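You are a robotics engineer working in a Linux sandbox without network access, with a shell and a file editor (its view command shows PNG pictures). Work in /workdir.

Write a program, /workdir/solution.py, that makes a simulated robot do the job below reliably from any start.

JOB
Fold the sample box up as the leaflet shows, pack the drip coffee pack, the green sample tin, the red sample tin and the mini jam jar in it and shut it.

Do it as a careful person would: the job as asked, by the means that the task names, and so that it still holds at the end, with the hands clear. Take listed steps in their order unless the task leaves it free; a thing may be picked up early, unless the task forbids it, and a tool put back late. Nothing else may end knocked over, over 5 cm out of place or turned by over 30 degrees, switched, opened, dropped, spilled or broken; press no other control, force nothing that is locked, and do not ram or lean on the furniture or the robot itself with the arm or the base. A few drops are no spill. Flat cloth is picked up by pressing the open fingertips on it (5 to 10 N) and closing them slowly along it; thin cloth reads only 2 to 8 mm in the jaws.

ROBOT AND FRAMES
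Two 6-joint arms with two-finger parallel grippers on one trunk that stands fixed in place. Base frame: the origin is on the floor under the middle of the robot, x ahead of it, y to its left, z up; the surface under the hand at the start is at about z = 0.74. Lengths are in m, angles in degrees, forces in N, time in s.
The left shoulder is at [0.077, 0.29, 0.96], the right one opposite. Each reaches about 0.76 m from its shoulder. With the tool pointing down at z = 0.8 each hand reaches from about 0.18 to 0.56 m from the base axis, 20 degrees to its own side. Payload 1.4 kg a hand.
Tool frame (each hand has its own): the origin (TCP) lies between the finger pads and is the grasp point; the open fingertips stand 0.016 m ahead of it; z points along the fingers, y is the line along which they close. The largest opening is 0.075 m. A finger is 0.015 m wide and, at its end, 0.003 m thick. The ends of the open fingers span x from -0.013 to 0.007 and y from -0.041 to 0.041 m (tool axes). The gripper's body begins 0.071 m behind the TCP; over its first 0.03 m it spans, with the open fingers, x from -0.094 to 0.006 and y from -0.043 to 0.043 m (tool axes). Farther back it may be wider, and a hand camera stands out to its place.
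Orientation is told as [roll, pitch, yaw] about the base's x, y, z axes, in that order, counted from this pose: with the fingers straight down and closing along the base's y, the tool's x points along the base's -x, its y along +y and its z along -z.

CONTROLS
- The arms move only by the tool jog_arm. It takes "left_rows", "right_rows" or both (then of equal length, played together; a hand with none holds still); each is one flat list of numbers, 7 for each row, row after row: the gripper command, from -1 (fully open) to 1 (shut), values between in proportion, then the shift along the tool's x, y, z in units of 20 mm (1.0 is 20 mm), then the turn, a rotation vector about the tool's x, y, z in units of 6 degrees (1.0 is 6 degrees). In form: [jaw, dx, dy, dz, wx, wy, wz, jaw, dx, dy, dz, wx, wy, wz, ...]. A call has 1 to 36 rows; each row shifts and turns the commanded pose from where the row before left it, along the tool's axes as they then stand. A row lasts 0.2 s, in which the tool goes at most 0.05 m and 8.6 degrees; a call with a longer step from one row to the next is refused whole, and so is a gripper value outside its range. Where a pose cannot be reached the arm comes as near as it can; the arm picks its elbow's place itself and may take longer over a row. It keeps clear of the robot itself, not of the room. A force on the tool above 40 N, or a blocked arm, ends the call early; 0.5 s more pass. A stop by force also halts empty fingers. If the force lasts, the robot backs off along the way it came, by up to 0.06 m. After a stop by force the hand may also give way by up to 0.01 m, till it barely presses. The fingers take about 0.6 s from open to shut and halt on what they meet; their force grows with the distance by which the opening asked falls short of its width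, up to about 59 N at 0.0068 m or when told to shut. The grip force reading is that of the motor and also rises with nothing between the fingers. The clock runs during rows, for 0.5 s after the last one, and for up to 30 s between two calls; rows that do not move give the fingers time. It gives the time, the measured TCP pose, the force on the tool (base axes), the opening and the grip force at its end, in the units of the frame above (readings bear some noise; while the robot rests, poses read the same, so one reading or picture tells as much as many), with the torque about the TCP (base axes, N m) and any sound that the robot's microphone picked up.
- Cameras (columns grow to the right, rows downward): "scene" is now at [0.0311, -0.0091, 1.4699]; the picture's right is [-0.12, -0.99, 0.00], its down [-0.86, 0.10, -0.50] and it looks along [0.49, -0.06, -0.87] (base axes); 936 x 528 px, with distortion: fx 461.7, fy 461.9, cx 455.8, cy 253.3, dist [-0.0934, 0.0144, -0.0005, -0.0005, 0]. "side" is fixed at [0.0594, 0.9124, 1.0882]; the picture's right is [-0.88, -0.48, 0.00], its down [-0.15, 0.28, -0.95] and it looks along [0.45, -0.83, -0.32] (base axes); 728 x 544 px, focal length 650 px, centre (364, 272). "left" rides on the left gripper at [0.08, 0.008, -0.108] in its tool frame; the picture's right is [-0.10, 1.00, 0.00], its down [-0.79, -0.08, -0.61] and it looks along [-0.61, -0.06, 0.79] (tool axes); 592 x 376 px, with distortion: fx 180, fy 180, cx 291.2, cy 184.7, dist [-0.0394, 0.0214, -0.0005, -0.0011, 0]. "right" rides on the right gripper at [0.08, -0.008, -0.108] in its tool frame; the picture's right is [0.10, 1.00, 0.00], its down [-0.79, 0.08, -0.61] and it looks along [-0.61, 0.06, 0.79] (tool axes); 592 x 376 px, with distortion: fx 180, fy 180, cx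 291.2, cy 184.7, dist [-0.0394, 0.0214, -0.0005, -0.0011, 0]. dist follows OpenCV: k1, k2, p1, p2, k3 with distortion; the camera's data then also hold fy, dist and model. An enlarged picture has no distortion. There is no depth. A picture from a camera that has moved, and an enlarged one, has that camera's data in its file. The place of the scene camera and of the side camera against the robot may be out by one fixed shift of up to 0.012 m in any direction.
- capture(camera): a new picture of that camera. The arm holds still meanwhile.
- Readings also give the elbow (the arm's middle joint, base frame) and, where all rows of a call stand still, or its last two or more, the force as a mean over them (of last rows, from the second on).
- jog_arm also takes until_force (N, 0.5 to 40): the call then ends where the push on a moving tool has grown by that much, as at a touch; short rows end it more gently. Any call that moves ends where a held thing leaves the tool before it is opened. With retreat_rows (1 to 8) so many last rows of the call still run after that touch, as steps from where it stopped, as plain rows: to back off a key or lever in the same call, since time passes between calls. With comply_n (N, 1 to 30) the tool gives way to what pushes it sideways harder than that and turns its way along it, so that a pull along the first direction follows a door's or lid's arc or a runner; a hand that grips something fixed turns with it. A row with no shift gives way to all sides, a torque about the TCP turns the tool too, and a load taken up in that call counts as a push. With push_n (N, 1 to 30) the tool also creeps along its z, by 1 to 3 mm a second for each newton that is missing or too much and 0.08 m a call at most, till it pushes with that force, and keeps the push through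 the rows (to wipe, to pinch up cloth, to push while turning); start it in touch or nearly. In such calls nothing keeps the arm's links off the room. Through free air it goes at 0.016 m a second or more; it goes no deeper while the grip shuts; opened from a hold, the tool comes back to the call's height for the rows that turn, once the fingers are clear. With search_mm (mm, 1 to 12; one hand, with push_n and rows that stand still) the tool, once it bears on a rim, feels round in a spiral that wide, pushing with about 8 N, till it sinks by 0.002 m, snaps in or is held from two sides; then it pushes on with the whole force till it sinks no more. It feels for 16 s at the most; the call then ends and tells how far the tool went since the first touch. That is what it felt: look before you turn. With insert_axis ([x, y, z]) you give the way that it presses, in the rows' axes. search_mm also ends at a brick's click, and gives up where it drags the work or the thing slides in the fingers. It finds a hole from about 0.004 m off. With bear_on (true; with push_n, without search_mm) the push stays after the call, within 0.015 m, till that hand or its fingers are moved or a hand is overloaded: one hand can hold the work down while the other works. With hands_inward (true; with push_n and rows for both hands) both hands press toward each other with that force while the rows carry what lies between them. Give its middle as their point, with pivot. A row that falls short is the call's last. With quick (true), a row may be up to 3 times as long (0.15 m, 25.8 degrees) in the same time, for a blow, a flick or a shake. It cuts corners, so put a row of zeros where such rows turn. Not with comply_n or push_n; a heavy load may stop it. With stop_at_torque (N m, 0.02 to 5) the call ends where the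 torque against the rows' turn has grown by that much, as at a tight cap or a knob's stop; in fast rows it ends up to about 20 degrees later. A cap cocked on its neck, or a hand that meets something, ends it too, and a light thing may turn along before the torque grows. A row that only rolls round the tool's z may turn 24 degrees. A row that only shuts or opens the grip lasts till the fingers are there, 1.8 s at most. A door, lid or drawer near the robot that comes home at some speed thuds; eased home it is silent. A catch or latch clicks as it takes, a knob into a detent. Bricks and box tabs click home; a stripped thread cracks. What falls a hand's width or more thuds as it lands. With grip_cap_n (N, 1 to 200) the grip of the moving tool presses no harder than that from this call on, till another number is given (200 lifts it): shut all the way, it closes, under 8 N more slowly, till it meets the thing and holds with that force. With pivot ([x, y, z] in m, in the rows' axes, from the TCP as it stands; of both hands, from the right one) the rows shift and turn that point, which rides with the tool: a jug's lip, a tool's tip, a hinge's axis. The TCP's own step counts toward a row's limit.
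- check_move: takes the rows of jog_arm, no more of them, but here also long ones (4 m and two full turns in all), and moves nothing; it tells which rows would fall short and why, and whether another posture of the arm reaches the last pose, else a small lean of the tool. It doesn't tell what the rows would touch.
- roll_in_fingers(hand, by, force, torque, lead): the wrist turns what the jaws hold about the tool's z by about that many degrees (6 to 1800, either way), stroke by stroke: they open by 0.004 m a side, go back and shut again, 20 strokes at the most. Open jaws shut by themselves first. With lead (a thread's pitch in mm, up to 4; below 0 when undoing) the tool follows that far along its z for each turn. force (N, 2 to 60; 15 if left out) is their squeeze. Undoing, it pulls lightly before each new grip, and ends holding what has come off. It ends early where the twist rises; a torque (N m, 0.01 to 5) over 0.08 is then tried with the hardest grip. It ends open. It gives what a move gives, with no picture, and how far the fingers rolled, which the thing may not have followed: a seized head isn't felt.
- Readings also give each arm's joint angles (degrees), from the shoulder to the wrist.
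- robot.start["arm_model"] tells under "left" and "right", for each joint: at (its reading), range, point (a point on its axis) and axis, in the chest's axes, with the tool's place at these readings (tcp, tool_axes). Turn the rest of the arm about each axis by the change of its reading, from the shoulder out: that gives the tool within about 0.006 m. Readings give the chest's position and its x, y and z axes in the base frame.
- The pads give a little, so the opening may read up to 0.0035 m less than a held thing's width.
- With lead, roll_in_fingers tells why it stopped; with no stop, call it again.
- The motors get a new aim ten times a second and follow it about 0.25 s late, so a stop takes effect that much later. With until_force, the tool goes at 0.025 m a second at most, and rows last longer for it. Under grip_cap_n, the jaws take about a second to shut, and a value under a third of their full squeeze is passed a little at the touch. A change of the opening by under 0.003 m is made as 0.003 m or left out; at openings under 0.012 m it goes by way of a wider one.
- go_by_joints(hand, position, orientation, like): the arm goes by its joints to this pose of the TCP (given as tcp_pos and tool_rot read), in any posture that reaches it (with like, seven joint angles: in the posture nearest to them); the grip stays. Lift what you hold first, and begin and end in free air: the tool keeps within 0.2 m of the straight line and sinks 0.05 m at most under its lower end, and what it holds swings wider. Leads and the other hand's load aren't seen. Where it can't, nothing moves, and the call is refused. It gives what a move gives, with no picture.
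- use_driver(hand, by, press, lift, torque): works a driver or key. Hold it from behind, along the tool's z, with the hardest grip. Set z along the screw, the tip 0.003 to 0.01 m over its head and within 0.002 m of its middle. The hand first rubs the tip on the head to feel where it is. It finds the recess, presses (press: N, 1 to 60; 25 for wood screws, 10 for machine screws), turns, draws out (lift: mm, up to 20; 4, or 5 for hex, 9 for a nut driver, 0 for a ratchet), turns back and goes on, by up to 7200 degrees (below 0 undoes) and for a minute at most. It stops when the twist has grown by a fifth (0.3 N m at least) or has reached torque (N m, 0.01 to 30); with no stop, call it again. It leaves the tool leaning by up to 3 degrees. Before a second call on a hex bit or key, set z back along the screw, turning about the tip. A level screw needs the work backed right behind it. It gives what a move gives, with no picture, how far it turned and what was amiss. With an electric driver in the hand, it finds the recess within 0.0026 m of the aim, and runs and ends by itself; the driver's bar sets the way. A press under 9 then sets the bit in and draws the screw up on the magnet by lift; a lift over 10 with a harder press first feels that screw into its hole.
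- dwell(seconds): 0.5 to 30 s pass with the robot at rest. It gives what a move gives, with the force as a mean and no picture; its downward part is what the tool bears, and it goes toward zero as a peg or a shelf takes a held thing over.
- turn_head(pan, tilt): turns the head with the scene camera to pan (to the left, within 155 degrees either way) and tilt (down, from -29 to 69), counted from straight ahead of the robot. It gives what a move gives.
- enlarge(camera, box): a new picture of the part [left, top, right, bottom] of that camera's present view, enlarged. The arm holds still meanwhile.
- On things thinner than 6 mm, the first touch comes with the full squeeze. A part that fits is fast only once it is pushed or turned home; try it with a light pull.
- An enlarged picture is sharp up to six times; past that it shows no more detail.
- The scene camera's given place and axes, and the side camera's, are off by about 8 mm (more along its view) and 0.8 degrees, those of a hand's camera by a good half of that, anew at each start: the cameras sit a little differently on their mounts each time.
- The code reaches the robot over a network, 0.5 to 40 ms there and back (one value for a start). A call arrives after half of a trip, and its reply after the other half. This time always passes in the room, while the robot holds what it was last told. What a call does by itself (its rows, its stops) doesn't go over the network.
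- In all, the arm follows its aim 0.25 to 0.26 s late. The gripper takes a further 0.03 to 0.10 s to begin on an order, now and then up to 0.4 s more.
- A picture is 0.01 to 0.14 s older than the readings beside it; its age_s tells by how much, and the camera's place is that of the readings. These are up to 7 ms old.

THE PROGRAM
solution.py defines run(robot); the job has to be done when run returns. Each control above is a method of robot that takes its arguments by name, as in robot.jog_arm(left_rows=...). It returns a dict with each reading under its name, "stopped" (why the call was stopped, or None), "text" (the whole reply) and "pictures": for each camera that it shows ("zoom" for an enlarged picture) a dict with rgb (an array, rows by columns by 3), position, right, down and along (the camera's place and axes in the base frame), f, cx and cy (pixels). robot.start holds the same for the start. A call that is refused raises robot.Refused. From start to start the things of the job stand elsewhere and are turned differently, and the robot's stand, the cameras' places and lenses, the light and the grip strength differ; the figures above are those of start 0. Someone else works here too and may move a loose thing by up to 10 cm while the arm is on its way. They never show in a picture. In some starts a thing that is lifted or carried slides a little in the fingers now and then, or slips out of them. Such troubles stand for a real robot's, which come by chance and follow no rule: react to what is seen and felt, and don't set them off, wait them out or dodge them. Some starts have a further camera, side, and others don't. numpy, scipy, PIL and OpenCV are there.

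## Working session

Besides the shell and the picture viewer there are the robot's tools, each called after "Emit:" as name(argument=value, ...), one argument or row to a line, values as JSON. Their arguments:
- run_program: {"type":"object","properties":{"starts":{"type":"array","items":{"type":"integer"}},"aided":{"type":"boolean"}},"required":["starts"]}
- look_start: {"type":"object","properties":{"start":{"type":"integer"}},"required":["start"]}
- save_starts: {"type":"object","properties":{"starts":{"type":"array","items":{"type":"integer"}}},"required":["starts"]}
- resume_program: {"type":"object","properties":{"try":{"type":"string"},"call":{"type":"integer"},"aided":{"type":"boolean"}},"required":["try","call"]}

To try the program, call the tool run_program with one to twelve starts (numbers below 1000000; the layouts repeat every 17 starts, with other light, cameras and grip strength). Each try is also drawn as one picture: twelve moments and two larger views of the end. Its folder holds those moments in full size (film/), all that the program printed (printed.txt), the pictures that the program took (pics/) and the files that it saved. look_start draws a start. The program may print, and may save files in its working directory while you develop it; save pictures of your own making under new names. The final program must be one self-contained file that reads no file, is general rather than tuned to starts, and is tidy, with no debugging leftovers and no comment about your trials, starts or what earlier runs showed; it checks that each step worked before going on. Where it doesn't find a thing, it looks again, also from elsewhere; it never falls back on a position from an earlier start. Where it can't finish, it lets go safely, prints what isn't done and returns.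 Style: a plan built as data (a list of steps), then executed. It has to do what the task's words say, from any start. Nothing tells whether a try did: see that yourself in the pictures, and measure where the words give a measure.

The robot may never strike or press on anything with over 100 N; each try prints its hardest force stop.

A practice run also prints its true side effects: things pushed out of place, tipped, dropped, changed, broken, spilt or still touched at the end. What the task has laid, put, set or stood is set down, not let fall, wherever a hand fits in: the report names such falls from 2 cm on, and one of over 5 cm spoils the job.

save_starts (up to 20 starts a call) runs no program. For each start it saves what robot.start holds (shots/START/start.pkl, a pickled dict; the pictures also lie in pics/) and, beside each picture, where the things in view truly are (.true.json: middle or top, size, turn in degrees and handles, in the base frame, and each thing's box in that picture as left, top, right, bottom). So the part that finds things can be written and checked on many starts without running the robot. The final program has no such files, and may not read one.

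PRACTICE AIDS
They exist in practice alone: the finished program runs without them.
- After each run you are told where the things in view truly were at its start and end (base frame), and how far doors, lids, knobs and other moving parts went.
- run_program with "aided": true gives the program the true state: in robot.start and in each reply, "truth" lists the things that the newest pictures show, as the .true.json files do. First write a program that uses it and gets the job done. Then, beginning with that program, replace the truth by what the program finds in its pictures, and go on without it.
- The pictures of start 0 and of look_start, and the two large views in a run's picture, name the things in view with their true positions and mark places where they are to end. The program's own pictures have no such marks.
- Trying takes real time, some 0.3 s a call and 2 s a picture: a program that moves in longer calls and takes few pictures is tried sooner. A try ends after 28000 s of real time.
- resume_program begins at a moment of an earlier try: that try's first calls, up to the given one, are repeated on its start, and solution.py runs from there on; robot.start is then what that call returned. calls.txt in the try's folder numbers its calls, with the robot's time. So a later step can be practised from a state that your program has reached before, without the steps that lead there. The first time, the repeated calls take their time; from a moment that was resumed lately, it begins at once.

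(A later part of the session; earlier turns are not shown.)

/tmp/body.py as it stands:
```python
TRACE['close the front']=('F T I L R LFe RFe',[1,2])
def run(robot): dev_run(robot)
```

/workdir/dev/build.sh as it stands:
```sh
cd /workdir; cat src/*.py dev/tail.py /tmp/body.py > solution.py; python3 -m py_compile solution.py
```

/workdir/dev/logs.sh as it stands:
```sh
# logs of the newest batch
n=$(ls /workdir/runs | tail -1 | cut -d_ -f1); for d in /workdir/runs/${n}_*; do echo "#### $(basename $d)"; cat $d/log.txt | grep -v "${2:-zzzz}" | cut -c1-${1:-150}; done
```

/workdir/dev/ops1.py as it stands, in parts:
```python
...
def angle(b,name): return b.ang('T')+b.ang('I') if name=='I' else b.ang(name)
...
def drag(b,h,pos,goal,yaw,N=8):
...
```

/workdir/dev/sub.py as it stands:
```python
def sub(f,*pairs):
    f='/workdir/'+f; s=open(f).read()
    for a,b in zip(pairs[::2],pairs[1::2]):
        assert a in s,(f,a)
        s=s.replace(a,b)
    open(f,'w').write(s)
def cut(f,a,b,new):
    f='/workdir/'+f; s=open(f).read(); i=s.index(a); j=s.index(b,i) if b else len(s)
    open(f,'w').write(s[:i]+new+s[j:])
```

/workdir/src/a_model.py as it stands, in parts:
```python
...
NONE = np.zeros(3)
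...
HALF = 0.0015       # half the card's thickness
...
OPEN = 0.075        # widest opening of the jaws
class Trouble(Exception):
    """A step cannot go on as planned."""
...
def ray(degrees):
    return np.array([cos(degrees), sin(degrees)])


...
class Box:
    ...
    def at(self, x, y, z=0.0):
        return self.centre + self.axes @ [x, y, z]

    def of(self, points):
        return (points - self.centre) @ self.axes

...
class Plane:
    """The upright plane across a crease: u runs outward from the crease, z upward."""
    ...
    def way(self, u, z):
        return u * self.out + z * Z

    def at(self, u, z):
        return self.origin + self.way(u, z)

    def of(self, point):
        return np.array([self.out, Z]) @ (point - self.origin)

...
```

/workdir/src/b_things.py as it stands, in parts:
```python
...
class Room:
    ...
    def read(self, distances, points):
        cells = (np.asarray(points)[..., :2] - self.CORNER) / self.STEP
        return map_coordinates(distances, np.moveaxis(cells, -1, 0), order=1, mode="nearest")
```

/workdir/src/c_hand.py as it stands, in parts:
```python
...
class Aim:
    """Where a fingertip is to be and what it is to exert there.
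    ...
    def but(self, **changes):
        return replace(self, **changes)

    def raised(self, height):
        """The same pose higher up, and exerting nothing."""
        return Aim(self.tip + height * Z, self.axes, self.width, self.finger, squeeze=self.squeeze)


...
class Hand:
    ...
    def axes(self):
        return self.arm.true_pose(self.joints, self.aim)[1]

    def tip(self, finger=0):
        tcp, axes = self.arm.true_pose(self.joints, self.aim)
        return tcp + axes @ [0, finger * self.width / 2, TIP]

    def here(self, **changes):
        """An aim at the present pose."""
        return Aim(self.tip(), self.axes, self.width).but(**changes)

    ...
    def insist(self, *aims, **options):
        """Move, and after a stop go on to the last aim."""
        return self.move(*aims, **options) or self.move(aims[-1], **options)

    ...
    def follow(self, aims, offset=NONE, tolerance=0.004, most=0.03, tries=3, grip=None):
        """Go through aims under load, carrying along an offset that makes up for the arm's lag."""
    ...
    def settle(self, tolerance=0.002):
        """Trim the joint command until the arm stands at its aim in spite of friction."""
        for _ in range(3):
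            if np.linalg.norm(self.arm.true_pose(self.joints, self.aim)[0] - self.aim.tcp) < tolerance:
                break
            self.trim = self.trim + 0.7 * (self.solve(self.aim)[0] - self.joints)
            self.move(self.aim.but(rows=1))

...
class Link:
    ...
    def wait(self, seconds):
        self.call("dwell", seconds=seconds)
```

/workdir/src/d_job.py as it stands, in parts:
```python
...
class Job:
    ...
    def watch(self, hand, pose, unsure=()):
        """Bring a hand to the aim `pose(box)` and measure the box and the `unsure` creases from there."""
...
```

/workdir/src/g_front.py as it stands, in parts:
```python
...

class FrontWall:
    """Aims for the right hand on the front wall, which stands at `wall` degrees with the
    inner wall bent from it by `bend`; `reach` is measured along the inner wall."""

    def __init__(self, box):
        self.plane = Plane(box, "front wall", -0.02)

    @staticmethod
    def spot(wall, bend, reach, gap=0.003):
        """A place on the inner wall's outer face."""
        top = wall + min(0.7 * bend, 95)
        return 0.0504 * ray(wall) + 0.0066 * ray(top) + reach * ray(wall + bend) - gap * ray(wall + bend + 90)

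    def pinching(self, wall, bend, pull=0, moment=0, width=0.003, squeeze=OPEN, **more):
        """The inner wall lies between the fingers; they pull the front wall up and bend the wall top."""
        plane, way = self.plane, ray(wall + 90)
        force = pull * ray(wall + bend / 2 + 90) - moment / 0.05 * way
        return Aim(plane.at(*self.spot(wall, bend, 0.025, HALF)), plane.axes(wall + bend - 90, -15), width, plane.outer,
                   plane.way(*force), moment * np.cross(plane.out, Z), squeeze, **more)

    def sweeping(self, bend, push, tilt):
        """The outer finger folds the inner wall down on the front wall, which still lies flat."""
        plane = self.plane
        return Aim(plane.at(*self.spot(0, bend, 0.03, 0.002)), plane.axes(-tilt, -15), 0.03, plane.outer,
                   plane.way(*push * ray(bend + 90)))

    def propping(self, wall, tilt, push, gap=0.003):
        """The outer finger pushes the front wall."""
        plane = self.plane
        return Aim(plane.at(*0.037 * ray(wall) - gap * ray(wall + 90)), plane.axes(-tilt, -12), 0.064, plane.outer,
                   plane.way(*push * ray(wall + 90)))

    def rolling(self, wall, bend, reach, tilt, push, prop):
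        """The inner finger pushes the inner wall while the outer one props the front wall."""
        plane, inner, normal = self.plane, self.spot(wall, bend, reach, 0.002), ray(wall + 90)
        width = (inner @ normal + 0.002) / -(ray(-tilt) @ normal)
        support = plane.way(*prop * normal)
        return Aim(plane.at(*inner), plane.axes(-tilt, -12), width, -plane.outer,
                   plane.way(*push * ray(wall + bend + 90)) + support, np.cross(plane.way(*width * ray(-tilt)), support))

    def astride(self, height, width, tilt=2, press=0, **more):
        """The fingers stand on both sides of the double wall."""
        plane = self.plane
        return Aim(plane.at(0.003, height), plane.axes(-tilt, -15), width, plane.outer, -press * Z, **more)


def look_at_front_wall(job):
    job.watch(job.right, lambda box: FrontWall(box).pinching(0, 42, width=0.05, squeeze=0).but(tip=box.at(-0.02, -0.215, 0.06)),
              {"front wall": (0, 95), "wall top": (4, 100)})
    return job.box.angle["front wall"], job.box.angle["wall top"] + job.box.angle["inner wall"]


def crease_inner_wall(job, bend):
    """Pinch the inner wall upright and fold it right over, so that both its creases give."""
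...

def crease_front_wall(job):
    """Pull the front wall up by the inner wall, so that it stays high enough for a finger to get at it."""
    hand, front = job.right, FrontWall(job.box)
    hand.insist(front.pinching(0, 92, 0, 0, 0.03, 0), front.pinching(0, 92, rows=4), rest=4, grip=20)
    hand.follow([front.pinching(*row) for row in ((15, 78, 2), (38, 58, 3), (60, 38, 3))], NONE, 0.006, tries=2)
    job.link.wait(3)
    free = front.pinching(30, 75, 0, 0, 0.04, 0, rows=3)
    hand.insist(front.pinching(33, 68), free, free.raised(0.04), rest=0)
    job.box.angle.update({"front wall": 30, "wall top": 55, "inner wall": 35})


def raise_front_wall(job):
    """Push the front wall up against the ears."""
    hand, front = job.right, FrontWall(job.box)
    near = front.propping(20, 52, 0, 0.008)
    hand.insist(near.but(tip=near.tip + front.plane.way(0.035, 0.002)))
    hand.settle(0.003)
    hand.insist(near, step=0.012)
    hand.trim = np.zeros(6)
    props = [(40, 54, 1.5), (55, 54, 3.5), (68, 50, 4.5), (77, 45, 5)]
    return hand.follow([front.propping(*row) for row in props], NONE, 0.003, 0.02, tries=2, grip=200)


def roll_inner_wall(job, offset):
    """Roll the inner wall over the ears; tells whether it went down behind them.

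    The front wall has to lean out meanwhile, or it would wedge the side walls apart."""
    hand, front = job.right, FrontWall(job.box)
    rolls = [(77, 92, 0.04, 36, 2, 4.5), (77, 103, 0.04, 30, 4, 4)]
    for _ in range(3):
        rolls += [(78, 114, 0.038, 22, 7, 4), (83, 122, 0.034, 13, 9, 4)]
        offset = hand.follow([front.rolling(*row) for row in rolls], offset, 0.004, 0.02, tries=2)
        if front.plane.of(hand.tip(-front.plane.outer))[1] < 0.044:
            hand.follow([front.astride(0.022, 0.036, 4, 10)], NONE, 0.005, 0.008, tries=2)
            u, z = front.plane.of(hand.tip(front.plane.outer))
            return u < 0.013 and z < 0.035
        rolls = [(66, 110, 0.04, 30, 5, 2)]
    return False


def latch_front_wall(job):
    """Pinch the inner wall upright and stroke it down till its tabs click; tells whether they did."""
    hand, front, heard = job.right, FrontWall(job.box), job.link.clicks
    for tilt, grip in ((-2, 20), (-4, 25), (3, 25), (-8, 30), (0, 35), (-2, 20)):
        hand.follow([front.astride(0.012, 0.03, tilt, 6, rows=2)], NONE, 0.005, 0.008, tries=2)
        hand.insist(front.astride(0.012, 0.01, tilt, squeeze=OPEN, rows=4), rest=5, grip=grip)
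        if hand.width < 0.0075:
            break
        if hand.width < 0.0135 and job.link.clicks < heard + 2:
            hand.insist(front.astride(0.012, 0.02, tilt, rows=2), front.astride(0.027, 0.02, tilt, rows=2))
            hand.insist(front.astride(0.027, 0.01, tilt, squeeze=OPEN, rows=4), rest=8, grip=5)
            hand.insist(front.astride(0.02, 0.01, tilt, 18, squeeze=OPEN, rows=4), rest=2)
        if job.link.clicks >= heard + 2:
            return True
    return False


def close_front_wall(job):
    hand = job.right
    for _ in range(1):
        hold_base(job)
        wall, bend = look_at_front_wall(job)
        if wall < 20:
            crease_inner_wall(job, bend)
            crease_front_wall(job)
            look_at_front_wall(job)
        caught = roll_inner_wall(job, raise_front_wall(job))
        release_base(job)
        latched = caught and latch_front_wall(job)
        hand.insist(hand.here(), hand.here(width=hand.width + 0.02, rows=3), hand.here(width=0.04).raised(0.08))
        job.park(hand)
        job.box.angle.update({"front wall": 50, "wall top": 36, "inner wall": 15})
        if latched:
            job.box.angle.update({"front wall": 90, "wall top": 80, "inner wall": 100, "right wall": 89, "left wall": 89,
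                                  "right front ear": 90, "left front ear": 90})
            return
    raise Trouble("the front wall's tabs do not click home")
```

```bash
cd /workdir; cat > /tmp/e.py <<'EOF'
exec(open('/workdir/dev/sub.py').read())
f='src/g_front.py'
cut(f,'class FrontWall','    def astride','''class FrontWall:
    """Aims for the right hand on the front wall, which stands at `wall` degrees while the
    inner wall points to `inner` degrees; `reach` is measured along the inner wall."""

    def __init__(self, box):
        self.plane = Plane(box, "front wall", -0.02)

    @staticmethod
    def spot(wall, inner, reach, gap):
        """A place on the inner wall's outer face."""
        return 0.0504 * ray(wall) + 0.0066 * ray(0.3 * wall + 0.7 * inner) + reach * ray(inner) - gap * ray(inner + 90)

    def pinching(self, wall, inner, pull=0, width=0.003, squeeze=OPEN, **more):
        """The inner wall lies between the fingers, which pull the front wall up."""
        plane = self.plane
        return Aim(plane.at(*self.spot(wall, inner, 0.025, HALF)), plane.axes(inner - 90, -15), width, plane.outer,
                   plane.way(*pull * ray((wall + inner) / 2 + 90)), squeeze=squeeze, **more)

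    def propping(self, wall, tilt, push, width=0.0, gap=0.004):
        """The outer finger pushes the front wall."""
        plane = self.plane
        return Aim(plane.at(*0.038 * ray(wall) - gap * ray(wall + 90)), plane.axes(-tilt, -10), width, plane.outer,
                   plane.way(*push * ray(wall + 90)))

    def rolling(self, wall, inner, push):
        """The inner finger pushes the inner wall down, while the front wall is kept at its angle:
        by the outer finger's support, or else by the inner finger's drag."""
        plane, normal = self.plane, ray(wall + 90)
        u, z = tip = self.spot(wall, inner, np.interp(inner, (140, 175), (0.041, 0.031)), 0.002)
        across = 0.03 * ray(wall) - 0.003 * normal - tip
        tilt = np.clip(-np.degrees(np.arctan2(across[1], across[0])), 4, 60)
        width = (tip @ normal + 0.003) / -(ray(-tilt) @ normal)
        force = push * ray(inner + 90)
        lack = 0.2 - (u * force[1] - z * force[0])
        support = plane.way(*max(lack, 0) / 0.03 * normal)
        return Aim(plane.at(u, z), plane.axes(-tilt, -12), width, -plane.outer,
                   plane.way(*force) + max(-lack, 0) / z * plane.out + support, np.cross(plane.way(*width * ray(-tilt)), support))

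''')
cut(f,'def look_at_front_wall','def latch_front_wall','''def crease_front_wall(job):
    """Pull the front wall up by the inner wall, till it stays high enough for a finger to get at it."""
    hand = job.right
    for _ in range(5):
        job.watch(hand, lambda box: FrontWall(box).pinching(0, 42, 0, 0.05, 0).but(tip=box.at(-0.02, -0.215, 0.06)),
                  {"front wall": (0, 95), "wall top": (4, 70)})
        wall, front = job.box.angle["front wall"], FrontWall(job.box)
        if wall > 24:
            return wall
        inner = wall + job.box.angle["wall top"] + job.box.angle["inner wall"]
        u, z = front.spot(wall, inner, 0.047, HALF) - 0.024 * ray(max(42, inner))
        under = front.pinching(0, 42, 0, 0.05, 0).but(tip=front.plane.at(u, max(z, 0.003)))
        hand.insist(under.but(tip=under.tip + front.plane.way(0.04, 0.002)))
        hand.settle(0.003)
        hand.insist(under, step=0.012)
        hand.trim = np.zeros(6)
        hand.insist(front.pinching(wall + 3, 42, 1, 0.02, 0, rows=3), front.pinching(wall + 3, 42, 1, rows=3), rest=5, grip=15)
        hand.follow([front.pinching(*row, 3) for row in ((25, 58), (45, 69), (66, 84))], tolerance=0.006, tries=2)
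        job.link.wait(3)
        free = front.pinching(36, 63, 0, 0.025, 0, rows=3)
        hand.insist(front.pinching(50, 72, 1.5), front.pinching(36, 63), free, free.but(tip=free.tip - 0.045 * free.axes[:, 2]), rest=0)
    raise Trouble("the front wall does not come up")


def raise_front_wall(job, wall):
    """Push the front wall up against the ears while the inner wall is still open."""
    hand, front = job.right, FrontWall(job.box)
    near = front.propping(wall, np.interp(wall, (30, 75), (52, 68)), 0, gap=0.014)
    hand.insist(near.but(tip=near.tip - 0.07 * near.axes[:, 2], rows=6), near)
    hand.settle(0.003)
    hand.trim = np.zeros(6)
    props = [(50, 58, 2), (65, 64, 4), (78, 70, 5), (80, 73, 5, 0.055)]
    return hand.follow([front.propping(*row) for row in props if row[0] > min(wall, 70)], NONE, 0.003, 0.02, tries=2, grip=200)


def roll_inner_wall(job, offset):
    """Roll the inner wall over the ears; tells whether it went down behind them.

    It has to press the side walls upright by their ears.  Where these jam, the front wall is rocked."""
    hand, front = job.right, FrontWall(job.box)
    plane, inner = front.plane, 120
    rolls = [(82, push) for push in (1, 2, 3, 4, 6, 8, 10, 12, 14, 16)] + [(wall, 16) for wall in (76, 70, 70, 78, 86, 86, 78) * 3]
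    for wall, push in rolls:
        aim = front.rolling(wall, inner + 12, push)
        hand.insist(aim.but(tip=aim.tip + offset, rows=2), rest=0, step=0.02)
        u, z = plane.of(hand.tip(-plane.outer))
        if z < 0.038:
            hand.follow([front.astride(0.022, 0.034, 4, 8)], NONE, 0.005, 0.008, tries=2)
            u, z = plane.of(hand.tip(plane.outer))
            return u < 0.013 and z < 0.035
        inner = min(range(120, 215), key=lambda angle: abs(plane.of(front.rolling(wall, angle, 0).tip)[1] - z))
        lag = plane.of(front.rolling(wall, inner, 0).tip)[0] - u
        offset = np.clip(offset + 0.6 * lag * plane.out, -0.02, 0.02)
    return False


''')
sub(f,'''        wall, bend = look_at_front_wall(job)
        if wall < 20:
            crease_inner_wall(job, bend)
            crease_front_wall(job)
            look_at_front_wall(job)
        caught = roll_inner_wall(job, raise_front_wall(job))
''','''        caught = roll_inner_wall(job, raise_front_wall(job, crease_front_wall(job)))
''')
EOF
python3 /tmp/e.py && sh dev/build.sh && echo ok
```

```text
ok
```

Emit:
resume_program(
  try="102_start3",
  call=353,
  aided=true,
)

```text
start 3: the program ran to its end; ended at 527 s after 52 calls; force stops 0; side effects: none; picture: runs/105_start3/film.png
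truly, at the start (base frame, m): sample box middle [0.406, 0.128, 0.741], turned 39.0 degrees; drip coffee pack middle [0.535, -0.156, 0.754], turned 20.0 degrees; sample box inside top [0.405, 0.13, 0.743], turned 39.0 degrees; sample tin middle [0.346, -0.12, 0.754], turned -13.0 degrees; sample tin middle [0.267, -0.307, 0.754], turned 89.0 degrees; mini jam jar middle [0.428, -0.258, 0.757], turned -130.0 degrees; sample box left side middle [0.319, 0.059, 0.741], turned to 0.0 degrees (shut 90.0, open 0.0); sample box left back ear middle [0.254, 0.14, 0.741], turned to 0.0 degrees (shut 90.0, open 0.0); sample box left front ear middle [0.385, -0.023, 0.741], turned to -0.0 degrees (shut 90.0, open 0.0); sample box back wall middle [0.341, 0.21, 0.741], turned to -0.0 degrees (shut 90.0, open 0.0); sample box left lid wing middle [0.198, 0.226, 0.741], turned to 0.0 degrees (shut 90.0, open 0.0); sample box front wall middle [0.471, 0.047, 0.741], turned to -0.0 degrees (shut 90.0, open 0.0); sample box wall top middle [0.489, 0.025, 0.741], turned to -0.0 degrees (shut 90.0, open 0.0); sample box inner wall middle [0.507, 0.003, 0.741], turned to 0.0 degrees (shut 90.0, open 0.0); sample box lid middle [0.279, 0.287, 0.741], turned to 0.0 degrees (shut 90.0, open 0.0); sample box right side middle [0.493, 0.198, 0.741], turned to 0.0 degrees (shut 90.0, open 0.0)
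truly, at the end (base frame, m): sample box middle [0.397, 0.156, 0.741], turned 0.0 degrees; drip coffee pack middle [0.53, -0.261, 0.754], turned -1.0 degrees; sample box inside top [0.397, 0.158, 0.743], turned 0.0 degrees; sample tin middle [0.345, -0.242, 0.755], turned -13.0 degrees; sample tin middle [0.267, -0.307, 0.754], turned 89.0 degrees; mini jam jar middle [0.428, -0.258, 0.757], turned -130.0 degrees; sample box left lid wing middle [0.297, 0.363, 0.742], turned to 0.0 degrees (shut 90.0, open 0.0); sample box lid flap middle [0.398, 0.454, 0.742], turned to 0.1 degrees (shut 90.0, open 0.0); sample box lid middle [0.398, 0.359, 0.742], turned to -0.2 degrees (shut 90.0, open 0.0); sample box wall top middle [0.396, 0.043, 0.782], turned to 43.6 degrees (shut 90.0, open 0.0); sample box inner wall middle [0.396, 0.058, 0.804], turned to 37.6 degrees (shut 90.0, open 0.0); sample box left back ear middle [0.333, 0.231, 0.772], turned to 92.7 degrees (shut 90.0, open 0.0); sample box left front ear middle [0.332, 0.073, 0.772], turned to 75.9 degrees (shut 90.0, open 0.0); sample box back wall middle [0.397, 0.26, 0.742], turned to 0.1 degrees (shut 90.0, open 0.0); sample box right lid wing middle [0.499, 0.362, 0.742], turned to 0.2 degrees (shut 90.0, open 0.0); sample box front wall middle [0.396, 0.06, 0.76], turned to 47.1 degrees (shut 90.0, open 0.0)
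truly, parts that move: sample box left side turns from 90 (shut) to 0 (open) degrees: 0 at the start, 0 to 90 on the way, 77.6 at the end; sample box left back ear turns from 90 (shut) to 0 (open) degrees: 0 at the start, 0 to 93.4 on the way, 92.7 at the end; sample box left front ear turns from 90 (shut) to 0 (open) degrees: -0 at the start, -0 to 113 on the way, 75.9 at the end; sample box back wall turns from 90 (shut) to 0 (open) degrees: -0 at the start, -0 to 3.1 on the way, 0.1 at the end; sample box left lid wing turns from 90 (shut) to 0 (open) degrees: 0 at the start, 0 to 0 on the way, 0 at the end; sample box front wall turns from 90 (shut) to 0 (open) degrees: -0 at the start, -0 to 91.9 on the way, 47.1 at the end; sample box wall top turns from 90 (shut) to 0 (open) degrees: -0 at the start, -0 to 96.2 on the way, 43.6 at the end; sample box inner wall turns from 90 (shut) to 0 (open) degrees: 0 at the start, -2 to 75.4 on the way, 37.6 at the end
```

```bash
cd /workdir; sh dev/logs.sh 125 | sed -n '13,90p' | sed 's/  */ /g'
```

```text
489 crease [-132 105] [-155 93] w26 g0 [ 4 -2] 0 L=73 R=72 LFe=75 RFe=74 F=30 T=34 I=0
490 fit [-1.8 0.3] 0 err [-5.6 2.6] -0.1 F=31/30 T=31/34 (0.8s)
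494 raise_ [-121 9] [-121 9] w0 g0 [ 6 -3] 0 L=73 R=72 LFe=75 RFe=74 F=30 T=34 I=0
495 raise_ [-107 27] [-107 27] w0 g0 [ 6 -3] 0 L=73 R=72 LFe=75 RFe=74 F=44 T=34 I=0
496 raise_ [-97 35] [-97 35] w0 g0 [ 6 -3] 0 L=72 R=70 LFe=80 RFe=78 F=63 T=34 I=0
497 raise_ [-88 38] [-88 38] w0 g0 [ 6 -3] 0 L=72 R=70 LFe=84 RFe=84 F=75 T=34 I=0
498 raise_ [-69 90] [-85 38] w55 g1 [ 6 -3] 0 L=72 R=69 LFe=86 RFe=85 F=79 T=36 I=2
498 raise_ [-72 90] [-87 38] w54 g0 [ 6 -3] 0 L=72 R=69 LFe=85 RFe=84 F=77 T=37 I=2
500 roll_i [-59 92] [-87 39] w60 g0 [ 6 -3] 0 L=72 R=69 LFe=86 RFe=86 F=79 T=46 I=3
500 roll_i [-59 89] [-89 34] w63 g0 [ 6 -3] 0 L=72 R=69 LFe=84 RFe=84 F=75 T=52 I=5
501 roll_i [-61 80] [-94 27] w63 g1 [ 6 -3] 0 L=72 R=70 LFe=85 RFe=86 F=74 T=58 I=7
502 roll_i [-50 73] [-85 29] w56 g2 [ 6 -3] 0 L=74 R=72 LFe=101 RFe=104 F=84 T=61 I=8
503 roll_i [-45 68] [-81 31] w51 g3 [ 6 -3] 0 L=77 R=75 LFe=109 RFe=113 F=88 T=64 I=9
504 roll_i [-48 64] [-83 32] w48 g4 [ 6 -3] 0 L=79 R=77 LFe=111 RFe=116 F=88 T=67 I=10
505 roll_i [-48 63] [-83 33] w46 g4 [ 6 -3] 0 L=80 R=78 LFe=113 RFe=118 F=89 T=69 I=11
507 !! stopped in row 2 (right hand): the arm was blocked (hand on something outside) roll_inner_wall
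507 roll_i [-41 71] [-75 42] w45 g1 [ 6 -2] 0 L=83 R=81 LFe=106 RFe=111 F=92 T=65 I=6
509 !! stopped in row 7 (right hand): the arm was blocked (hand on something outside) roll_inner_wall
509 roll_i [-47 65] [-82 37] w45 g1 [ 6 -2] 0 L=87 R=87 LFe=89 RFe=91 F=83 T=83 I=6
511 !! stopped in row 7 (right hand): the arm was blocked (hand on something outside) roll_inner_wall
511 roll_i [-52 64] [-87 39] w43 g0 [ 7 -5] 0 L=88 R=88 LFe=90 RFe=90 F=84 T=85 I=6
513 roll_i [-85 23] [-123 5] w42 g0 [ 4 -41] 0 L=90 R=90 LFe=90 RFe=90 F=88 T=96 I=50
516 !! stopped in row 5 (right hand): the held thing left the tool roll_inner_wall
516 roll_i [-81 9] [-115 11] w34 g1 [ 5 -39] 0 L=90 R=90 LFe=90 RFe=90 F=89 T=96 I=55
516 roll_i [-69 8] [-103 8] w34 g2 [ 2 -29] 0 L=90 R=90 LFe=90 RFe=90 F=89 T=96 I=54
517 roll_i [-63 8] [-97 9] w34 g2 [ 4 -23] 0 L=90 R=90 LFe=90 RFe=90 F=88 T=96 I=54
518 !! row 3 (row 3: the arm would meet the other arm release_base
518 releas [18 49] [ 6 52] w12 g0 [ 4 -22] 0 L=90 R=90 LFe=90 RFe=90 F=88 T=96 I=54
519 releas [18 49] [ 7 52] w12 g0 [ 4 -22] 0 L=90 R=90 LFe=90 RFe=90 F=88 T=96 I=54
525 close_ [-58 78] [-102 78] w44 g49 [-4 -7] 14 L=78 R=75 LFe=77 RFe=74 F=48 T=26 I=75
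528 FAILED Trouble("the front wall's tabs do not click home") [('close_front_wall', 1616)] [0.397 0.156 y0 t0 L=78 R=75 LFe=7
```

```bash
cd /workdir; cat > /tmp/e.py <<'EOF'
exec(open('/workdir/dev/sub.py').read())
f='src/g_front.py'
sub(f,'max(-lack, 0) / z * plane.out','np.clip(-lack / z, 0, 3) * plane.out',
 'np.clip(-np.degrees(np.arctan2(across[1], across[0])), 4, 60)','np.clip(-np.degrees(np.arctan2(across[1], across[0])), 15, 60)',
 '''    rolls = [(82, push) for push in (1, 2, 3, 4, 6, 8, 10, 12, 14, 16)] + [(wall, 16) for wall in (76, 70, 70, 78, 86, 86, 78) * 3]
''','''    rolls = [(80, push) for push in (1, 2, 3, 4, 5, 7, 9, 11)] + [(80, 4), (70, 4), (72, 6), (78, 9), (82, 11), (86, 13)] * 5
''','''            hand.follow([front.astride(0.022, 0.034, 4, 8)], NONE, 0.005, 0.008, tries=2)
            u, z = plane.of(hand.tip(plane.outer))
            return u < 0.013 and z < 0.035
''','''            hand.follow([front.astride(0.018, 0.034, 15, 4)], NONE, 0.005, 0.008, tries=2)
            return True
''','''    hand, front, heard = job.right, FrontWall(job.box), job.link.clicks
''','''    hand, front, heard = job.right, FrontWall(job.box), job.link.clicks
    front.plane.origin = front.plane.at(front.plane.of(hand.tip(front.plane.outer))[0] - 0.003, 0)
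''','''        hand.insist(hand.here(), hand.here(width=hand.width + 0.02, rows=3), hand.here(width=0.04).raised(0.08))
''','''        free = hand.here(width=0.035 if latched else OPEN, rows=4)
        hand.insist(hand.here(), free, free.raised(0.08))
''')
EOF
python3 /tmp/e.py && sh dev/build.sh && echo ok
```

```text
ok
```

Emit:
resume_program(
  try="102_start3",
  call=353,
  aided=true,
)

```text
start 3: the program ran to its end; ended at 541 s after 61 calls; force stops 0; side effects: none; picture: runs/106_start3/film.png
truly, at the start (base frame, m): sample box middle [0.406, 0.128, 0.741], turned 39.0 degrees; drip coffee pack middle [0.535, -0.156, 0.754], turned 20.0 degrees; sample box inside top [0.405, 0.13, 0.743], turned 39.0 degrees; sample tin middle [0.346, -0.12, 0.754], turned -13.0 degrees; sample tin middle [0.267, -0.307, 0.754], turned 89.0 degrees; mini jam jar middle [0.428, -0.258, 0.757], turned -130.0 degrees; sample box left side middle [0.319, 0.059, 0.741], turned to 0.0 degrees (shut 90.0, open 0.0); sample box left back ear middle [0.254, 0.14, 0.741], turned to 0.0 degrees (shut 90.0, open 0.0); sample box left front ear middle [0.385, -0.023, 0.741], turned to -0.0 degrees (shut 90.0, open 0.0); sample box back wall middle [0.341, 0.21, 0.741], turned to -0.0 degrees (shut 90.0, open 0.0); sample box left lid wing middle [0.198, 0.226, 0.741], turned to 0.0 degrees (shut 90.0, open 0.0); sample box front wall middle [0.471, 0.047, 0.741], turned to -0.0 degrees (shut 90.0, open 0.0); sample box wall top middle [0.489, 0.025, 0.741], turned to -0.0 degrees (shut 90.0, open 0.0); sample box inner wall middle [0.507, 0.003, 0.741], turned to 0.0 degrees (shut 90.0, open 0.0); sample box lid middle [0.279, 0.287, 0.741],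 turned to 0.0 degrees (shut 90.0, open 0.0); sample box right side middle [0.493, 0.198, 0.741], turned to 0.0 degrees (shut 90.0, open 0.0)
truly, at the end (base frame, m): sample box middle [0.407, 0.142, 0.742], turned 1.0 degrees; drip coffee pack middle [0.53, -0.261, 0.754], turned -1.0 degrees; sample box inside top [0.407, 0.144, 0.743], turned 1.0 degrees; sample tin middle [0.345, -0.242, 0.755], turned -13.0 degrees; sample tin middle [0.267, -0.307, 0.754], turned 89.0 degrees; mini jam jar middle [0.428, -0.258, 0.757], turned -130.0 degrees; sample box left lid wing middle [0.304, 0.347, 0.742], turned to 0.0 degrees (shut 90.0, open 0.0); sample box lid flap middle [0.404, 0.44, 0.742], turned to 0.0 degrees (shut 90.0, open 0.0); sample box lid middle [0.405, 0.345, 0.741], turned to 0.0 degrees (shut 90.0, open 0.0); sample box left front ear middle [0.351, 0.066, 0.767], turned to 89.6 degrees (shut 90.0, open 0.0); sample box wall top middle [0.408, 0.066, 0.792], turned to 80.4 degrees (shut 90.0, open 0.0); sample box left back ear middle [0.347, 0.216, 0.767], turned to 92.7 degrees (shut 90.0, open 0.0); sample box front wall middle [0.408, 0.063, 0.767], turned to 89.5 degrees (shut 90.0, open 0.0); sample box back wall middle [0.406, 0.247, 0.742], turned to -0.0 degrees (shut 90.0, open 0.0); sample box right lid wing middle [0.506, 0.35, 0.742], turned to 0.0 degrees (shut 90.0, open 0.0); sample box inner wall middle [0.408, 0.07, 0.768], turned to 98.7 degrees (shut 90.0, open 0.0)
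truly, parts that move: sample box left side turns from 90 (shut) to 0 (open) degrees: 0 at the start, 0 to 90.7 on the way, 88.8 at the end; sample box left back ear turns from 90 (shut) to 0 (open) degrees: 0 at the start, 0 to 93.4 on the way, 92.7 at the end; sample box left front ear turns from 90 (shut) to 0 (open) degrees: -0 at the start, -0 to 108.8 on the way, 89.6 at the end; sample box back wall turns from 90 (shut) to 0 (open) degrees: -0 at the start, -0 to 1.5 on the way, -0 at the end; sample box left lid wing turns from 90 (shut) to 0 (open) degrees: 0 at the start, 0 to 0 on the way, 0 at the end; sample box front wall turns from 90 (shut) to 0 (open) degrees: -0 at the start, -0 to 90.5 on the way, 89.5 at the end; sample box wall top turns from 90 (shut) to 0 (open) degrees: -0 at the start, -0 to 97.6 on the way, 80.4 at the end; sample box inner wall turns from 90 (shut) to 0 (open) degrees: 0 at the start, -2.3 to 109.3 on the way, 98.7 at the end
```

```bash
cd /workdir; sh dev/logs.sh 125 | sed -n '20,90p' | sed 's/  */ /g'
```

```text
499 roll_i [-59 91] [-86 39] w59 g0 [ 4 -1] 0 L=72 R=69 LFe=85 RFe=84 F=77 T=47 I=4
500 roll_i [-60 89] [-89 35] w62 g0 [ 4 -1] 0 L=72 R=69 LFe=83 RFe=82 F=73 T=53 I=5
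500 roll_i [-63 80] [-95 27] w62 g1 [ 4 -1] 0 L=72 R=70 LFe=82 RFe=83 F=71 T=59 I=6
502 roll_i [-51 74] [-86 30] w56 g1 [ 4 -1] 0 L=73 R=71 LFe=98 RFe=100 F=80 T=63 I=9
502 roll_i [-48 70] [-83 32] w52 g2 [ 4 -1] 0 L=74 R=72 LFe=104 RFe=107 F=83 T=65 I=9
503 roll_i [-49 68] [-84 33] w49 g3 [ 4 -1] 0 L=76 R=74 LFe=106 RFe=109 F=83 T=67 I=10
504 roll_i [-52 66] [-86 34] w47 g4 [ 4 -1] 0 L=76 R=74 LFe=106 RFe=109 F=82 T=70 I=10
505 roll_i [-53 63] [-88 32] w47 g5 [ 4 -1] 0 L=79 R=77 LFe=106 RFe=110 F=80 T=75 I=11
507 roll_i [-49 63] [-83 35] w44 g0 [ 4 -1] 0 L=80 R=78 LFe=109 RFe=113 F=83 T=75 I=9
508 roll_i [-53 63] [-84 35] w42 g3 [ 4 -1] 0 L=80 R=78 LFe=107 RFe=111 F=83 T=75 I=9
509 roll_i [-55 63] [-85 34] w42 g2 [ 4 -1] 0 L=80 R=78 LFe=103 RFe=108 F=80 T=76 I=9
510 roll_i [-57 62] [-91 32] w46 g4 [ 4 -1] 0 L=80 R=78 LFe=101 RFe=106 F=78 T=77 I=9
511 roll_i [-55 61] [-91 34] w46 g5 [ 4 -1] 0 L=82 R=80 LFe=103 RFe=109 F=79 T=80 I=10
512 roll_i [-55 53] [-93 29] w46 g5 [ 4 -1] 0 L=91 R=91 LFe=102 RFe=111 F=77 T=93 I=12
514 roll_i [-42 52] [-77 33] w40 g2 [ 4 -1] 0 L=89 R=91 LFe=96 RFe=106 F=90 T=89 I=8
515 !! stopped in row 2 (right hand): the held thing left the tool roll_inner_wall
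515 roll_i [-49 50] [-79 34] w34 g3 [4 0] 0 L=90 R=90 LFe=90 RFe=93 F=90 T=93 I=9
516 roll_i [-48 50] [-78 34] w34 g3 [4 0] 0 L=90 R=90 LFe=90 RFe=93 F=90 T=93 I=8
517 roll_i [-50 50] [-82 31] w37 g1 [4 0] 0 L=90 R=90 LFe=90 RFe=92 F=89 T=94 I=9
518 roll_i [-54 48] [-87 31] w38 g3 [ 4 -3] 0 L=90 R=90 LFe=89 RFe=89 F=87 T=97 I=13
519 roll_i [-63 33] [-99 20] w38 g3 [ 4 -5] 0 L=90 R=90 LFe=90 RFe=90 F=89 T=98 I=54
521 roll_i [-64 15] [-97 8] w34 g2 [ 2 -22] 0 L=90 R=90 LFe=90 RFe=90 F=88 T=96 I=53
522 roll_i [-62 15] [-96 8] w34 g3 [ 2 -21] 0 L=90 R=90 LFe=90 RFe=90 F=88 T=96 I=53
523 releas [ 38 125] [ 28 130] w12 g0 [ 2 -20] 0 L=90 R=90 LFe=90 RFe=90 F=88 T=96 I=53
526 latch_ [-63 8] [-92 9] w29 g1 [ 2 -12] 0 L=89 R=89 LFe=90 RFe=90 F=88 T=85 I=76
529 latch_ [-79 12] [-89 12] w10 g11 [ 3 -12] 2 L=88 R=88 LFe=90 RFe=90 F=90 T=69 I=109
531 latch_ [-73 21] [-93 21] w20 g0 [ 4 -13] 0 L=89 R=89 LFe=90 RFe=90 F=90 T=78 I=101
534 latch_ [-80 25] [-89 25] w9 g21 [ 4 -13] 1 L=89 R=89 LFe=90 RFe=90 F=90 T=79 I=102
536 !! heard: click, click latch_front_wall
536 latch_ [-80 21] [-89 22] w9 g21 [ 3 -13] 0 L=89 R=89 LFe=90 RFe=90 F=90 T=79 I=101
538 close_ [-68 97] [-103 98] w35 g0 [ 2 -17] 0 L=89 R=89 LFe=90 RFe=90 F=90 T=80 I=99
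541 == 13 end (call 414, real 94) [0.407 0.142 y1 t0 L=89 R=89 LFe=90 RFe=90 LBe=93 RBe=79 F=90 T=80 I=99]
```

```bash
cd /workdir; cat src/e_move.py; sed -n '1,60p' src/b_things.py
```

```text
# ---------------------------------------------------------------------- moving the box

def blend(first, second, share):
    return Box(first.centre + share * (second.centre - first.centre), first.yaw + share * (second.yaw - first.yaw), first.angle)


def swept(stops):
    """Corners of the box all along a way through these stops."""
    return np.vstack([np.vstack(blend(a, b, share).outlines())
                      for a, b in zip(stops, stops[1:]) for share in np.linspace(0, 1, 9)])


def work_pose(job, ideal, far_side, near_side, turning=4):
    """The pose nearest to the ideal (x, y, yaw) in which the points `far_side` are clear
    of the leaflet, `near_side` is not too close to the left shoulder and the right front
    corner not too far from the right one."""
    def misfit(change):
        pose = ideal + change * scale
        box = Box(pose, pose[2])
        room = job.room.read(job.room.from_leaflet, [box.at(*point) for point in far_side])
        stretch = np.linalg.norm((box.at(0.107, -0.126) - job.right.arm.points[0])[:2]) * (turning > 1)
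        lack = np.r_[0.012 - room, 0.318 - box.at(*near_side)[0], stretch - 0.553]
        return np.r_[change, np.maximum(lack, 0) / 0.002]

    scale = np.array([0.01, 0.02, turning])
    pose = ideal + scale * least_squares(misfit, np.full(3, 0.1), diff_step=0.01).x
    return Box(pose, pose[2], job.box.angle)


def way_to(job, goal):
    """Stops on the way to a goal that keep the box off the leaflet."""
    def room(stops):
        return min(job.room.read(job.room.from_leaflet, swept(stops)).min(), 0.008)

    ways = [[job.box, blend(job.box, goal, 0.5), goal] for _ in range(4)]
    for k, way in enumerate(ways):
        way[1].centre[0] -= 0.02 * k
    return max(ways, key=room)


def shift_box(job, goal, press=17):
    """Slide the flat blank to a goal under the left hand's fingertips; this cannot turn it."""
    hand = job.left

    def on_base(box, force=NONE):
        return Aim(box.at(0, 0.01, HALF), box.axes @ tool(0, 0, -90), force=force)

    for _ in range(6):
        job.watch(hand, lambda box: on_base(box).raised(0.08))
        goal.yaw = job.box.yaw
        if job.box.near(goal, 0.015, 1):
            return
        drag = press * (0.55 * unit(goal.centre - job.box.centre) - Z)
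        hand.insist(on_base(job.box).raised(0.008), on_base(job.box, -press * Z).but(rows=3))
        hand.move(*[hand.bearable(on_base(box, drag)) for box in way_to(job, goal)], step=0.015, rest=2)
        hand.insist(hand.here(width=OPEN, force=-press * Z))
        reached = hand.here(width=OPEN)
        hand.insist(reached, reached.raised(0.03), rest=0)
        job.box = Box(reached.tip - goal.axes @ [0, 0.01, 0], goal.yaw, job.box.angle)
    raise Trouble("the blank does not slide into place")


def steer_box(job, goal):
    """Bring the box to a goal, holding it by its right wall."""
    hand = job.left

    def astride(box, width=0.04, **more):
        plane = Plane(box, "right wall")
        return Aim(plane.at(0.002, 0.028), plane.axes(0), width, **more)

    for attempt in range(7):
        job.watch(hand, lambda box: astride(box).raised(0.05))
        if job.box.near(goal, 0.006 + 0.001 * attempt, 2 + 0.4 * attempt):
            return
        goal.angle = job.box.angle
        hand.insist(astride(job.box))
        hand.insist(astride(job.box, 0.003, squeeze=OPEN, rows=3), rest=5, grip=18)
        hand.insist(*[astride(box, 0.003, squeeze=OPEN).raised(0.002) for box in way_to(job, goal)[1:]], step=0.015, swing=4)
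        hand.settle(0.003)
        hand.insist(astride(goal, rows=4), astride(goal).raised(0.04), rest=0)
        job.box = goal.copy()
    raise Trouble("the box does not move into place")


def bring_back(job):
    """If the box has strayed from its station, put it back there; tells whether it had."""
    flat = job.box.angle["right wall"] < 60
    if job.box.near(job.station, *((0.045, 180) if flat else (0.014, 5))):
        return False
    (shift_box if flat else steer_box)(job, job.station)
    return True


def folding_pose(job, yaw=0, turning=4):
    """Where the walls are folded."""
    corners = [(0.15, 0), (0.14, 0.134), (0.14, -0.134), (0.085, -0.185), (0.124, 0.255), (0.066, 0.32)]
    return work_pose(job, (0.41, 0.15, yaw), corners, (-0.0865, 0), turning)


def first_pose(job):
    """Where the blank can be slid without turning."""
    return folding_pose(job, job.box.yaw, 0.01)


def move_box(job, pose):
    job.station = pose(job)
    (shift_box if job.box.angle["right wall"] < 60 else steer_box)(job, job.station)


# ------------------------------------------------------------------ moving the samples

LEANS = (0, -10, -20, -30, -38)     # of the hand as it takes a sample


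def find_samples(job, wanted=None):
    """Find samples with the scene camera, turning the head if need be."""
    missing = list(wanted or job.samples)
    for attempt in range(3):
        if attempt:
            job.link.call("turn_head", pan=job.pan - (20 if attempt == 1 else 0), tilt=62)
        view = job.stand_back()
        missing = [sample for sample in missing if not spot_sample(view, sample, job.room)]
        if not missing and attempt != 1:
            return
    raise Trouble(f"the {missing[0].name} is not to be seen")


def grasp(place, yaw, lean, width):
    """The aim that has the finger pads about a sample."""
    axes = tool(0, lean, yaw)
    return Aim(place + 0.011 * Z + 0.008 * axes[:, 2] * [1, 1, 0], axes, width)


def choose_grasp(job, sample, put, leans):
    """Yaw and lean for taking a sample such that `put(yaw, lean)` can follow, or None."""
    others = [other for other in job.samples if other is not sample]
    yaws = range(-60, 121, 15) if sample.round else [(sample.yaw + 90) % 180 - 90 + k for k in (-180, 0, 180)]
    choices = []
    for yaw in yaws:
        for lean in leans:
            aim = grasp(sample.place, yaw, lean, OPEN)
            fingers = aim.tip + np.array([(x, y, 0) for x in (0.007, -0.015, -0.035) for y in (-0.045, 0.045)]) @ aim.axes.T
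            camera = aim.tcp + aim.axes @ BULK[0]
            gaps = [min(other.gap(fingers).min(), max(other.gap(camera) - 0.025, camera[2] - TABLE - 0.06)) for other in others]
            turning = np.degrees(np.linalg.norm(between(aim.axes, put(yaw, lean).axes)))
            choices.append((abs(lean) / 10 + abs(yaw - 30) / 90 + turning / 90 + max(0, 0.012 - min(gaps)) / 0.003, yaw, lean))
    for _, yaw, lean in sorted(choices):
        aims = [grasp(sample.place, yaw, lean, OPEN), put(yaw, lean)]
        if abs(yaw) < 150 and job.right.can(*aims, *[aim.raised(0.08) for aim in aims]):
            return yaw, lean
    return None


def sight_sample(job, sample, reach):
    """Measure a sample's place with the right hand's camera; tells whether it was near the expected."""
    view, expected = job.look(job.right), sample.place
    if fit_sample(view, sample, reach) < 0.75:
        if not spot_sample(view, sample, job.room):
            find_samples(job, [sample])
        return False
    return np.linalg.norm(sample.place - expected) < reach


def holds(hand, sample):
    return abs(hand.width - sample.size[1] + 0.002) < 0.007


def take(job, sample, put, leans):
    """Grip a sample; returns the yaw and lean of the grip."""
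    hand = job.right
    for _ in range(6):
        choice = choose_grasp(job, sample, put, leans)
        if choice is None:
            return None
        yaw, lean = choice
        turned = yaw - sample.yaw
        hand.travel(grasp(sample.place, yaw, lean, OPEN).raised(0.07))
        if not sight_sample(job, sample, 0.024):
            continue
        hand.insist(grasp(sample.place, sample.yaw + turned, lean, OPEN).raised(0.032))
        if not sight_sample(job, sample, 0.008):
            continue
        aim = grasp(sample.place, sample.yaw + turned, lean, OPEN)
        hand.insist(aim.raised(0.028))
        hand.settle(0.003)
        hand.insist(aim, step=0.015)
        if hand.tip()[2] < aim.tip[2] + 0.012:
            hand.settle(0.003)
            hand.move(aim.but(width=sample.size[1], squeeze=OPEN, rows=3), rest=6, grip=sample.grip)
            if holds(hand, sample):
                return sample.yaw + turned, lean
        hand.insist(aim.but(rows=3), aim.raised(0.07))
    raise Trouble(f"the {sample.name} cannot be gripped")


def carry(job, sample, put, leans, height):
    """Take a sample and set it down at the aim `put(yaw, lean)`; tells whether it got there."""
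    hand = job.right
    choice = take(job, sample, put, leans)
    if choice is None:
        return False
    offset = (hand.tip() - grasp(sample.place, *choice, 0).tip) @ hand.axes[:, 0]
    start, hand.trim = hand.aim, np.zeros(6)

    def goal():
        aim = put(*choice)
        return aim.but(tip=aim.tip + offset * aim.axes[:, 0] * [1, 1, 0], width=start.width, squeeze=OPEN)

    arrived = hand.move(start.raised(height), goal().raised(height), step=0.025) or hand.move(goal().raised(height))
    if arrived and holds(hand, sample):
        if height > 0.06:
            job.box = fit_box([job.overview(), job.look(hand)], job.box, ()) or job.box
            hand.insist(goal().raised(height))
        hand.settle()
        hand.move(goal().raised(0.008), step=0.015)
    if not holds(hand, sample):
        hand.insist(hand.here(tip=hand.aim.tip + 0.02 * Z, width=OPEN))
        find_samples(job, [sample])
        return False
    hand.settle()
    hand.insist(goal().but(force=-3 * Z, rows=3))
    free = hand.here(width=start.width + 0.008, rows=4)
    hand.trim = np.zeros(6)
    hand.insist(free, free.raised(0.02).but(rows=3), free.raised(0.07), step=0.02)
    sample.place = np.r_[(put(*choice).tip - 0.008 * free.axes[:, 2])[:2], TABLE]
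    sample.yaw += angles_of(put(*choice).axes)[2] - choice[0]
    return True


def clear_work_place(job):
    """Set aside the samples that stand where the blank and the hands have to go, or too far off."""
    pose = folding_pose(job)
    way = swept(way_to(job, first_pose(job)) + [pose])

    def clear(sample, place):
        x, y, _ = pose.of(place)
        return ((y < -0.36 - sample.radius or x > 0.17 + sample.radius)
                and np.linalg.norm((way - place)[:, :2], axis=1).min() > sample.radius + 0.035
                and np.linalg.norm(place[:2] - job.right.arm.points[0, :2]) < 0.51)

    def cost(sample, place):
        gap = min(other.gap(place) for other in job.samples if other is not sample) - sample.radius
        edge = job.room.read(job.room.from_rim, [place])[0] - sample.radius
        return max(0, 0.035 - gap) / 0.003 + max(0, 0.03 - edge) / 0.002 + np.linalg.norm(place - sample.place) / 0.2

    for _ in range(10):
        waiting = [sample for sample in job.samples if not clear(sample, sample.place)]
        if not waiting:
            job.park(job.right)
            return
        sample = min(waiting, key=lambda s: s.place[0] + s.place[1])
        spots = [spot for spot in table_grid((0.29, 0.56), (-0.44, -0.15), 0.01).reshape(-1, 3) if clear(sample, spot + 0.012 * (X + Y))]
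        for spot in sorted(spots, key=partial(cost, sample))[:60:6]:
            def put(yaw, lean):
                return grasp(spot, yaw if sample.round else 0, lean, OPEN)

            if choose_grasp(job, sample, put, LEANS):
                carry(job, sample, put, LEANS, 0.045)
                break
        else:
            raise Trouble(f"the {sample.name} cannot be set aside")
    raise Trouble("the work place does not get clear")


# ------------------------------------------------------------ the samples and the table

@dataclass
class Sample:
    """A thing to be packed: what it looks like, how to hold it and where it goes."""
    name: str
    size: tuple         # length, width, height; round if the first two are equal
    tint: object        # tells its pixels from red, green and blue against the table's
    grip: float         # N
    slot: tuple         # x and y in the box, and the hand's yaw and lean there
    neck: float = 1.0   # width of its top against that of its foot
    place: np.ndarray = None
    yaw: float = 0.0

    @property
    def round(self):
        return self.size[0] == self.size[1]

    @property
    def radius(self):
        return self.size[0] / 2 if self.round else np.hypot(*self.size[:2]) / 2

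    def solid(self, yaw):
        """Corners about the middle of its foot."""
        ring = ray(np.arange(0, 360, 10)).T if self.round else np.array([(1, 1), (-1, 1), (-1, -1), (1, -1)])
        ring = np.c_[ring * self.size[:2] / 2, np.zeros(len(ring))] @ turn(Z, yaw).T
        return np.r_[ring, ring + 0.65 * self.size[2] * Z, self.neck * ring + self.size[2] * Z]

    def gap(self, points):
        """Level distance of points from its side."""
        local = ((points - self.place) @ turn(Z, self.yaw))[..., :2]
        if self.round:
            return np.linalg.norm(local, axis=-1) - self.radius
        return (np.abs(local) - np.array(self.size[:2]) / 2).max(-1)


def samples():
    """The samples in the order of packing."""
    tin = (0.052, 0.052, 0.029)
    return [Sample("green tin", tin, lambda r, g, b: (g > 1.25 * r) & (g > 1.25 * b), 15, (0.04, 0.033, 90, -20)),
            Sample("coffee pack", (0.076, 0.05, 0.028), lambda r, g, b: (b > 1.3 * r) & (b > 1.15 * g) & (r < 0.8),
                   8, (-0.034, 0.035, 0, -5)),
            Sample("red tin", tin, lambda r, g, b: (r > 2 * g) & (r > 1.7 * b) & (g < 1.5 * b), 15, (-0.036, -0.022, 90, -10)),
            Sample("jam jar", (0.043, 0.043, 0.034), lambda r, g, b: (r > 1.85 * b) & (g > 1.2 * b) & (g > 0.5 * r), 15, (0.036, -0.024, 90, -10), 0.9)]


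def spot_sample(view, sample, room, step=0.003):
    """Find a sample by its colour anywhere on the table; tells whether it is there."""
    grid = table_grid((0.15, 0.75), (-0.55, 0.4), step, TABLE + sample.size[2])
    tinted = view.from_above(sample.tint(*np.moveaxis(view.colour, -1, 0)) * view.free.astype(np.float32), grid)

    def mean(image, size):
        return cv2.blur(image, (int(size / step) | 1,) * 2)

    if sample.name == "jam jar":
        blue = view.from_above(view.colour[..., 2], grid)
        score = np.minimum(mean(blue, 0.024) / (mean(blue, 0.054) + 0.05) - 1, 12 * mean(tinted, 0.054))
    else:
```

```bash
cd /workdir; d=$(ls -d runs/087*); sed -n '/^def run/,$p' $d/solution.py; cut -c1-150 $d/printed.txt | sed 's/  */ /g' | head -40; sed -n '/^def fit_box/,$p' src/b_sight.py
```

```text
def run(robot):
    b=Rig(robot,'/workdir/runs/021_start12/cal.pkl'); s=Lid(b); h='left'; w=s.push(None); V=lambda d:np.array(cs(d))
    def f(y,z,F=0,n=1,t=50): return W(s.at(y-0.079,z),s.rot(t,-10),0,0,F*s.u,n=n)
    def rep(t): print(t,s.of(b.tip('left')),'right',s.of(b.tip('right'))+[79,0],[round(b.ang(k),1) for k in ('B','Lid','Fl','LW','RW')],b.st('F')[4:],*heard(b))
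    b.go(right=[f(-0.125,0.08,t=65),f(-0.1,0.068,t=70),f(-0.068,0.072,t=70)]); b.settle('right',0.003); rep('under')
    for y,z in ((-0.075,0.085),(-0.083,0.1),(-0.087,0.115),(-0.087,0.125)):
        b.go(right=[f(y,z,t=70)]); rep('up')
        if b.ang('Fl')<32: break
    b.go(right=[f(-0.09,0.09,t=70),f(-0.13,0.085,t=60),f(-0.12,0.095)]); rep('unbent')
    b.go(left=[w(90,68,.09,-30,1.7)]); rep('ready')
    for y,z in ((-0.095,0.085),(-0.085,0.079),(-0.078,0.075),(-0.073,0.075),(-0.069,0.075),(-0.066,0.075)):
        b.go(right=[f(y,z,2)],step=0.012); rep('pushed')
        if b.ang('Fl')>99: break
    for L,z in ((73,0.066),(79,0.06)):
        b.go(left=[w(90,L,.09,-30,2.5)],right=[f(y-0.003,z,2)]); rep(L)
    b.go(right=[f(-0.085,0.06),f(-0.12,0.08),f(-0.16,0.1)]); rep('out'); b.cap('side')
    for L,F in ((85,3.5),(90,6),(90,12)):
        b.go(left=[w(90,L,.1,-15,F,lean=-15)]); rep((L,F))
    b.note(robot.dwell(seconds=8)); rep('held')
    b.go(left=[w(90,90,.1,-15,0,lean=-15),w(90,90,.1,-15,0,0.12,lean=-15)]); rep('off')
    b.cap('side'); b.note(robot.dwell(seconds=8)); b.cap('scene'); rep('later'); b.cap('right')
def fit_box(views, box, unsure):
    """The box as the views show it, or None.  `unsure` gives the range of each crease that may have moved."""
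    loose = [n for name in unsure for n in carried_by(name)]
    bend = {name: 8 if name in unsure else 3 for name in NAMES[1:] if name in unsure or box.angle[name] > 12}
    cameras, fits = [(view.eye, view.axes) for view in views], []
    for reach in (0, 0.05, 0.25):
        trial = box.copy()
        for view, camera in zip(views, cameras):
            view.eye, view.axes = camera
        if reach:
            search_box(views[0], trial, box.yaw + np.linspace(-1, 1, 21) * (10 + 140 * reach), reach)
        refine(views[:1], trial, (22, 14, 8), ignore=loose)
        refine(views, trial, (8, 5, 3), ignore=loose)
        for name in list(unsure) * min(2, len(unsure)):
            angles = np.arange(*unsure[name], 4.0)
            trials = [Box(trial.centre, trial.yaw, {**trial.angle, name: angle}) for angle in angles]
            trial.angle[name] = angles[np.argmax([sum(agreement(view, t) for view in views) for t in trials])]
        shares, counts = refine(views, trial, (6, 4, 2, 2), bend=bend)
        share = (counts.sum() / np.maximum(counts / np.maximum(shares, 0.01), 1).sum())
        if share > 0.7 and counts.sum() > 50:
            fits.append((share * counts.sum(), reach, trial))
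            if share > 0.82:
                break
    return max(fits)[2] if fits else None
```

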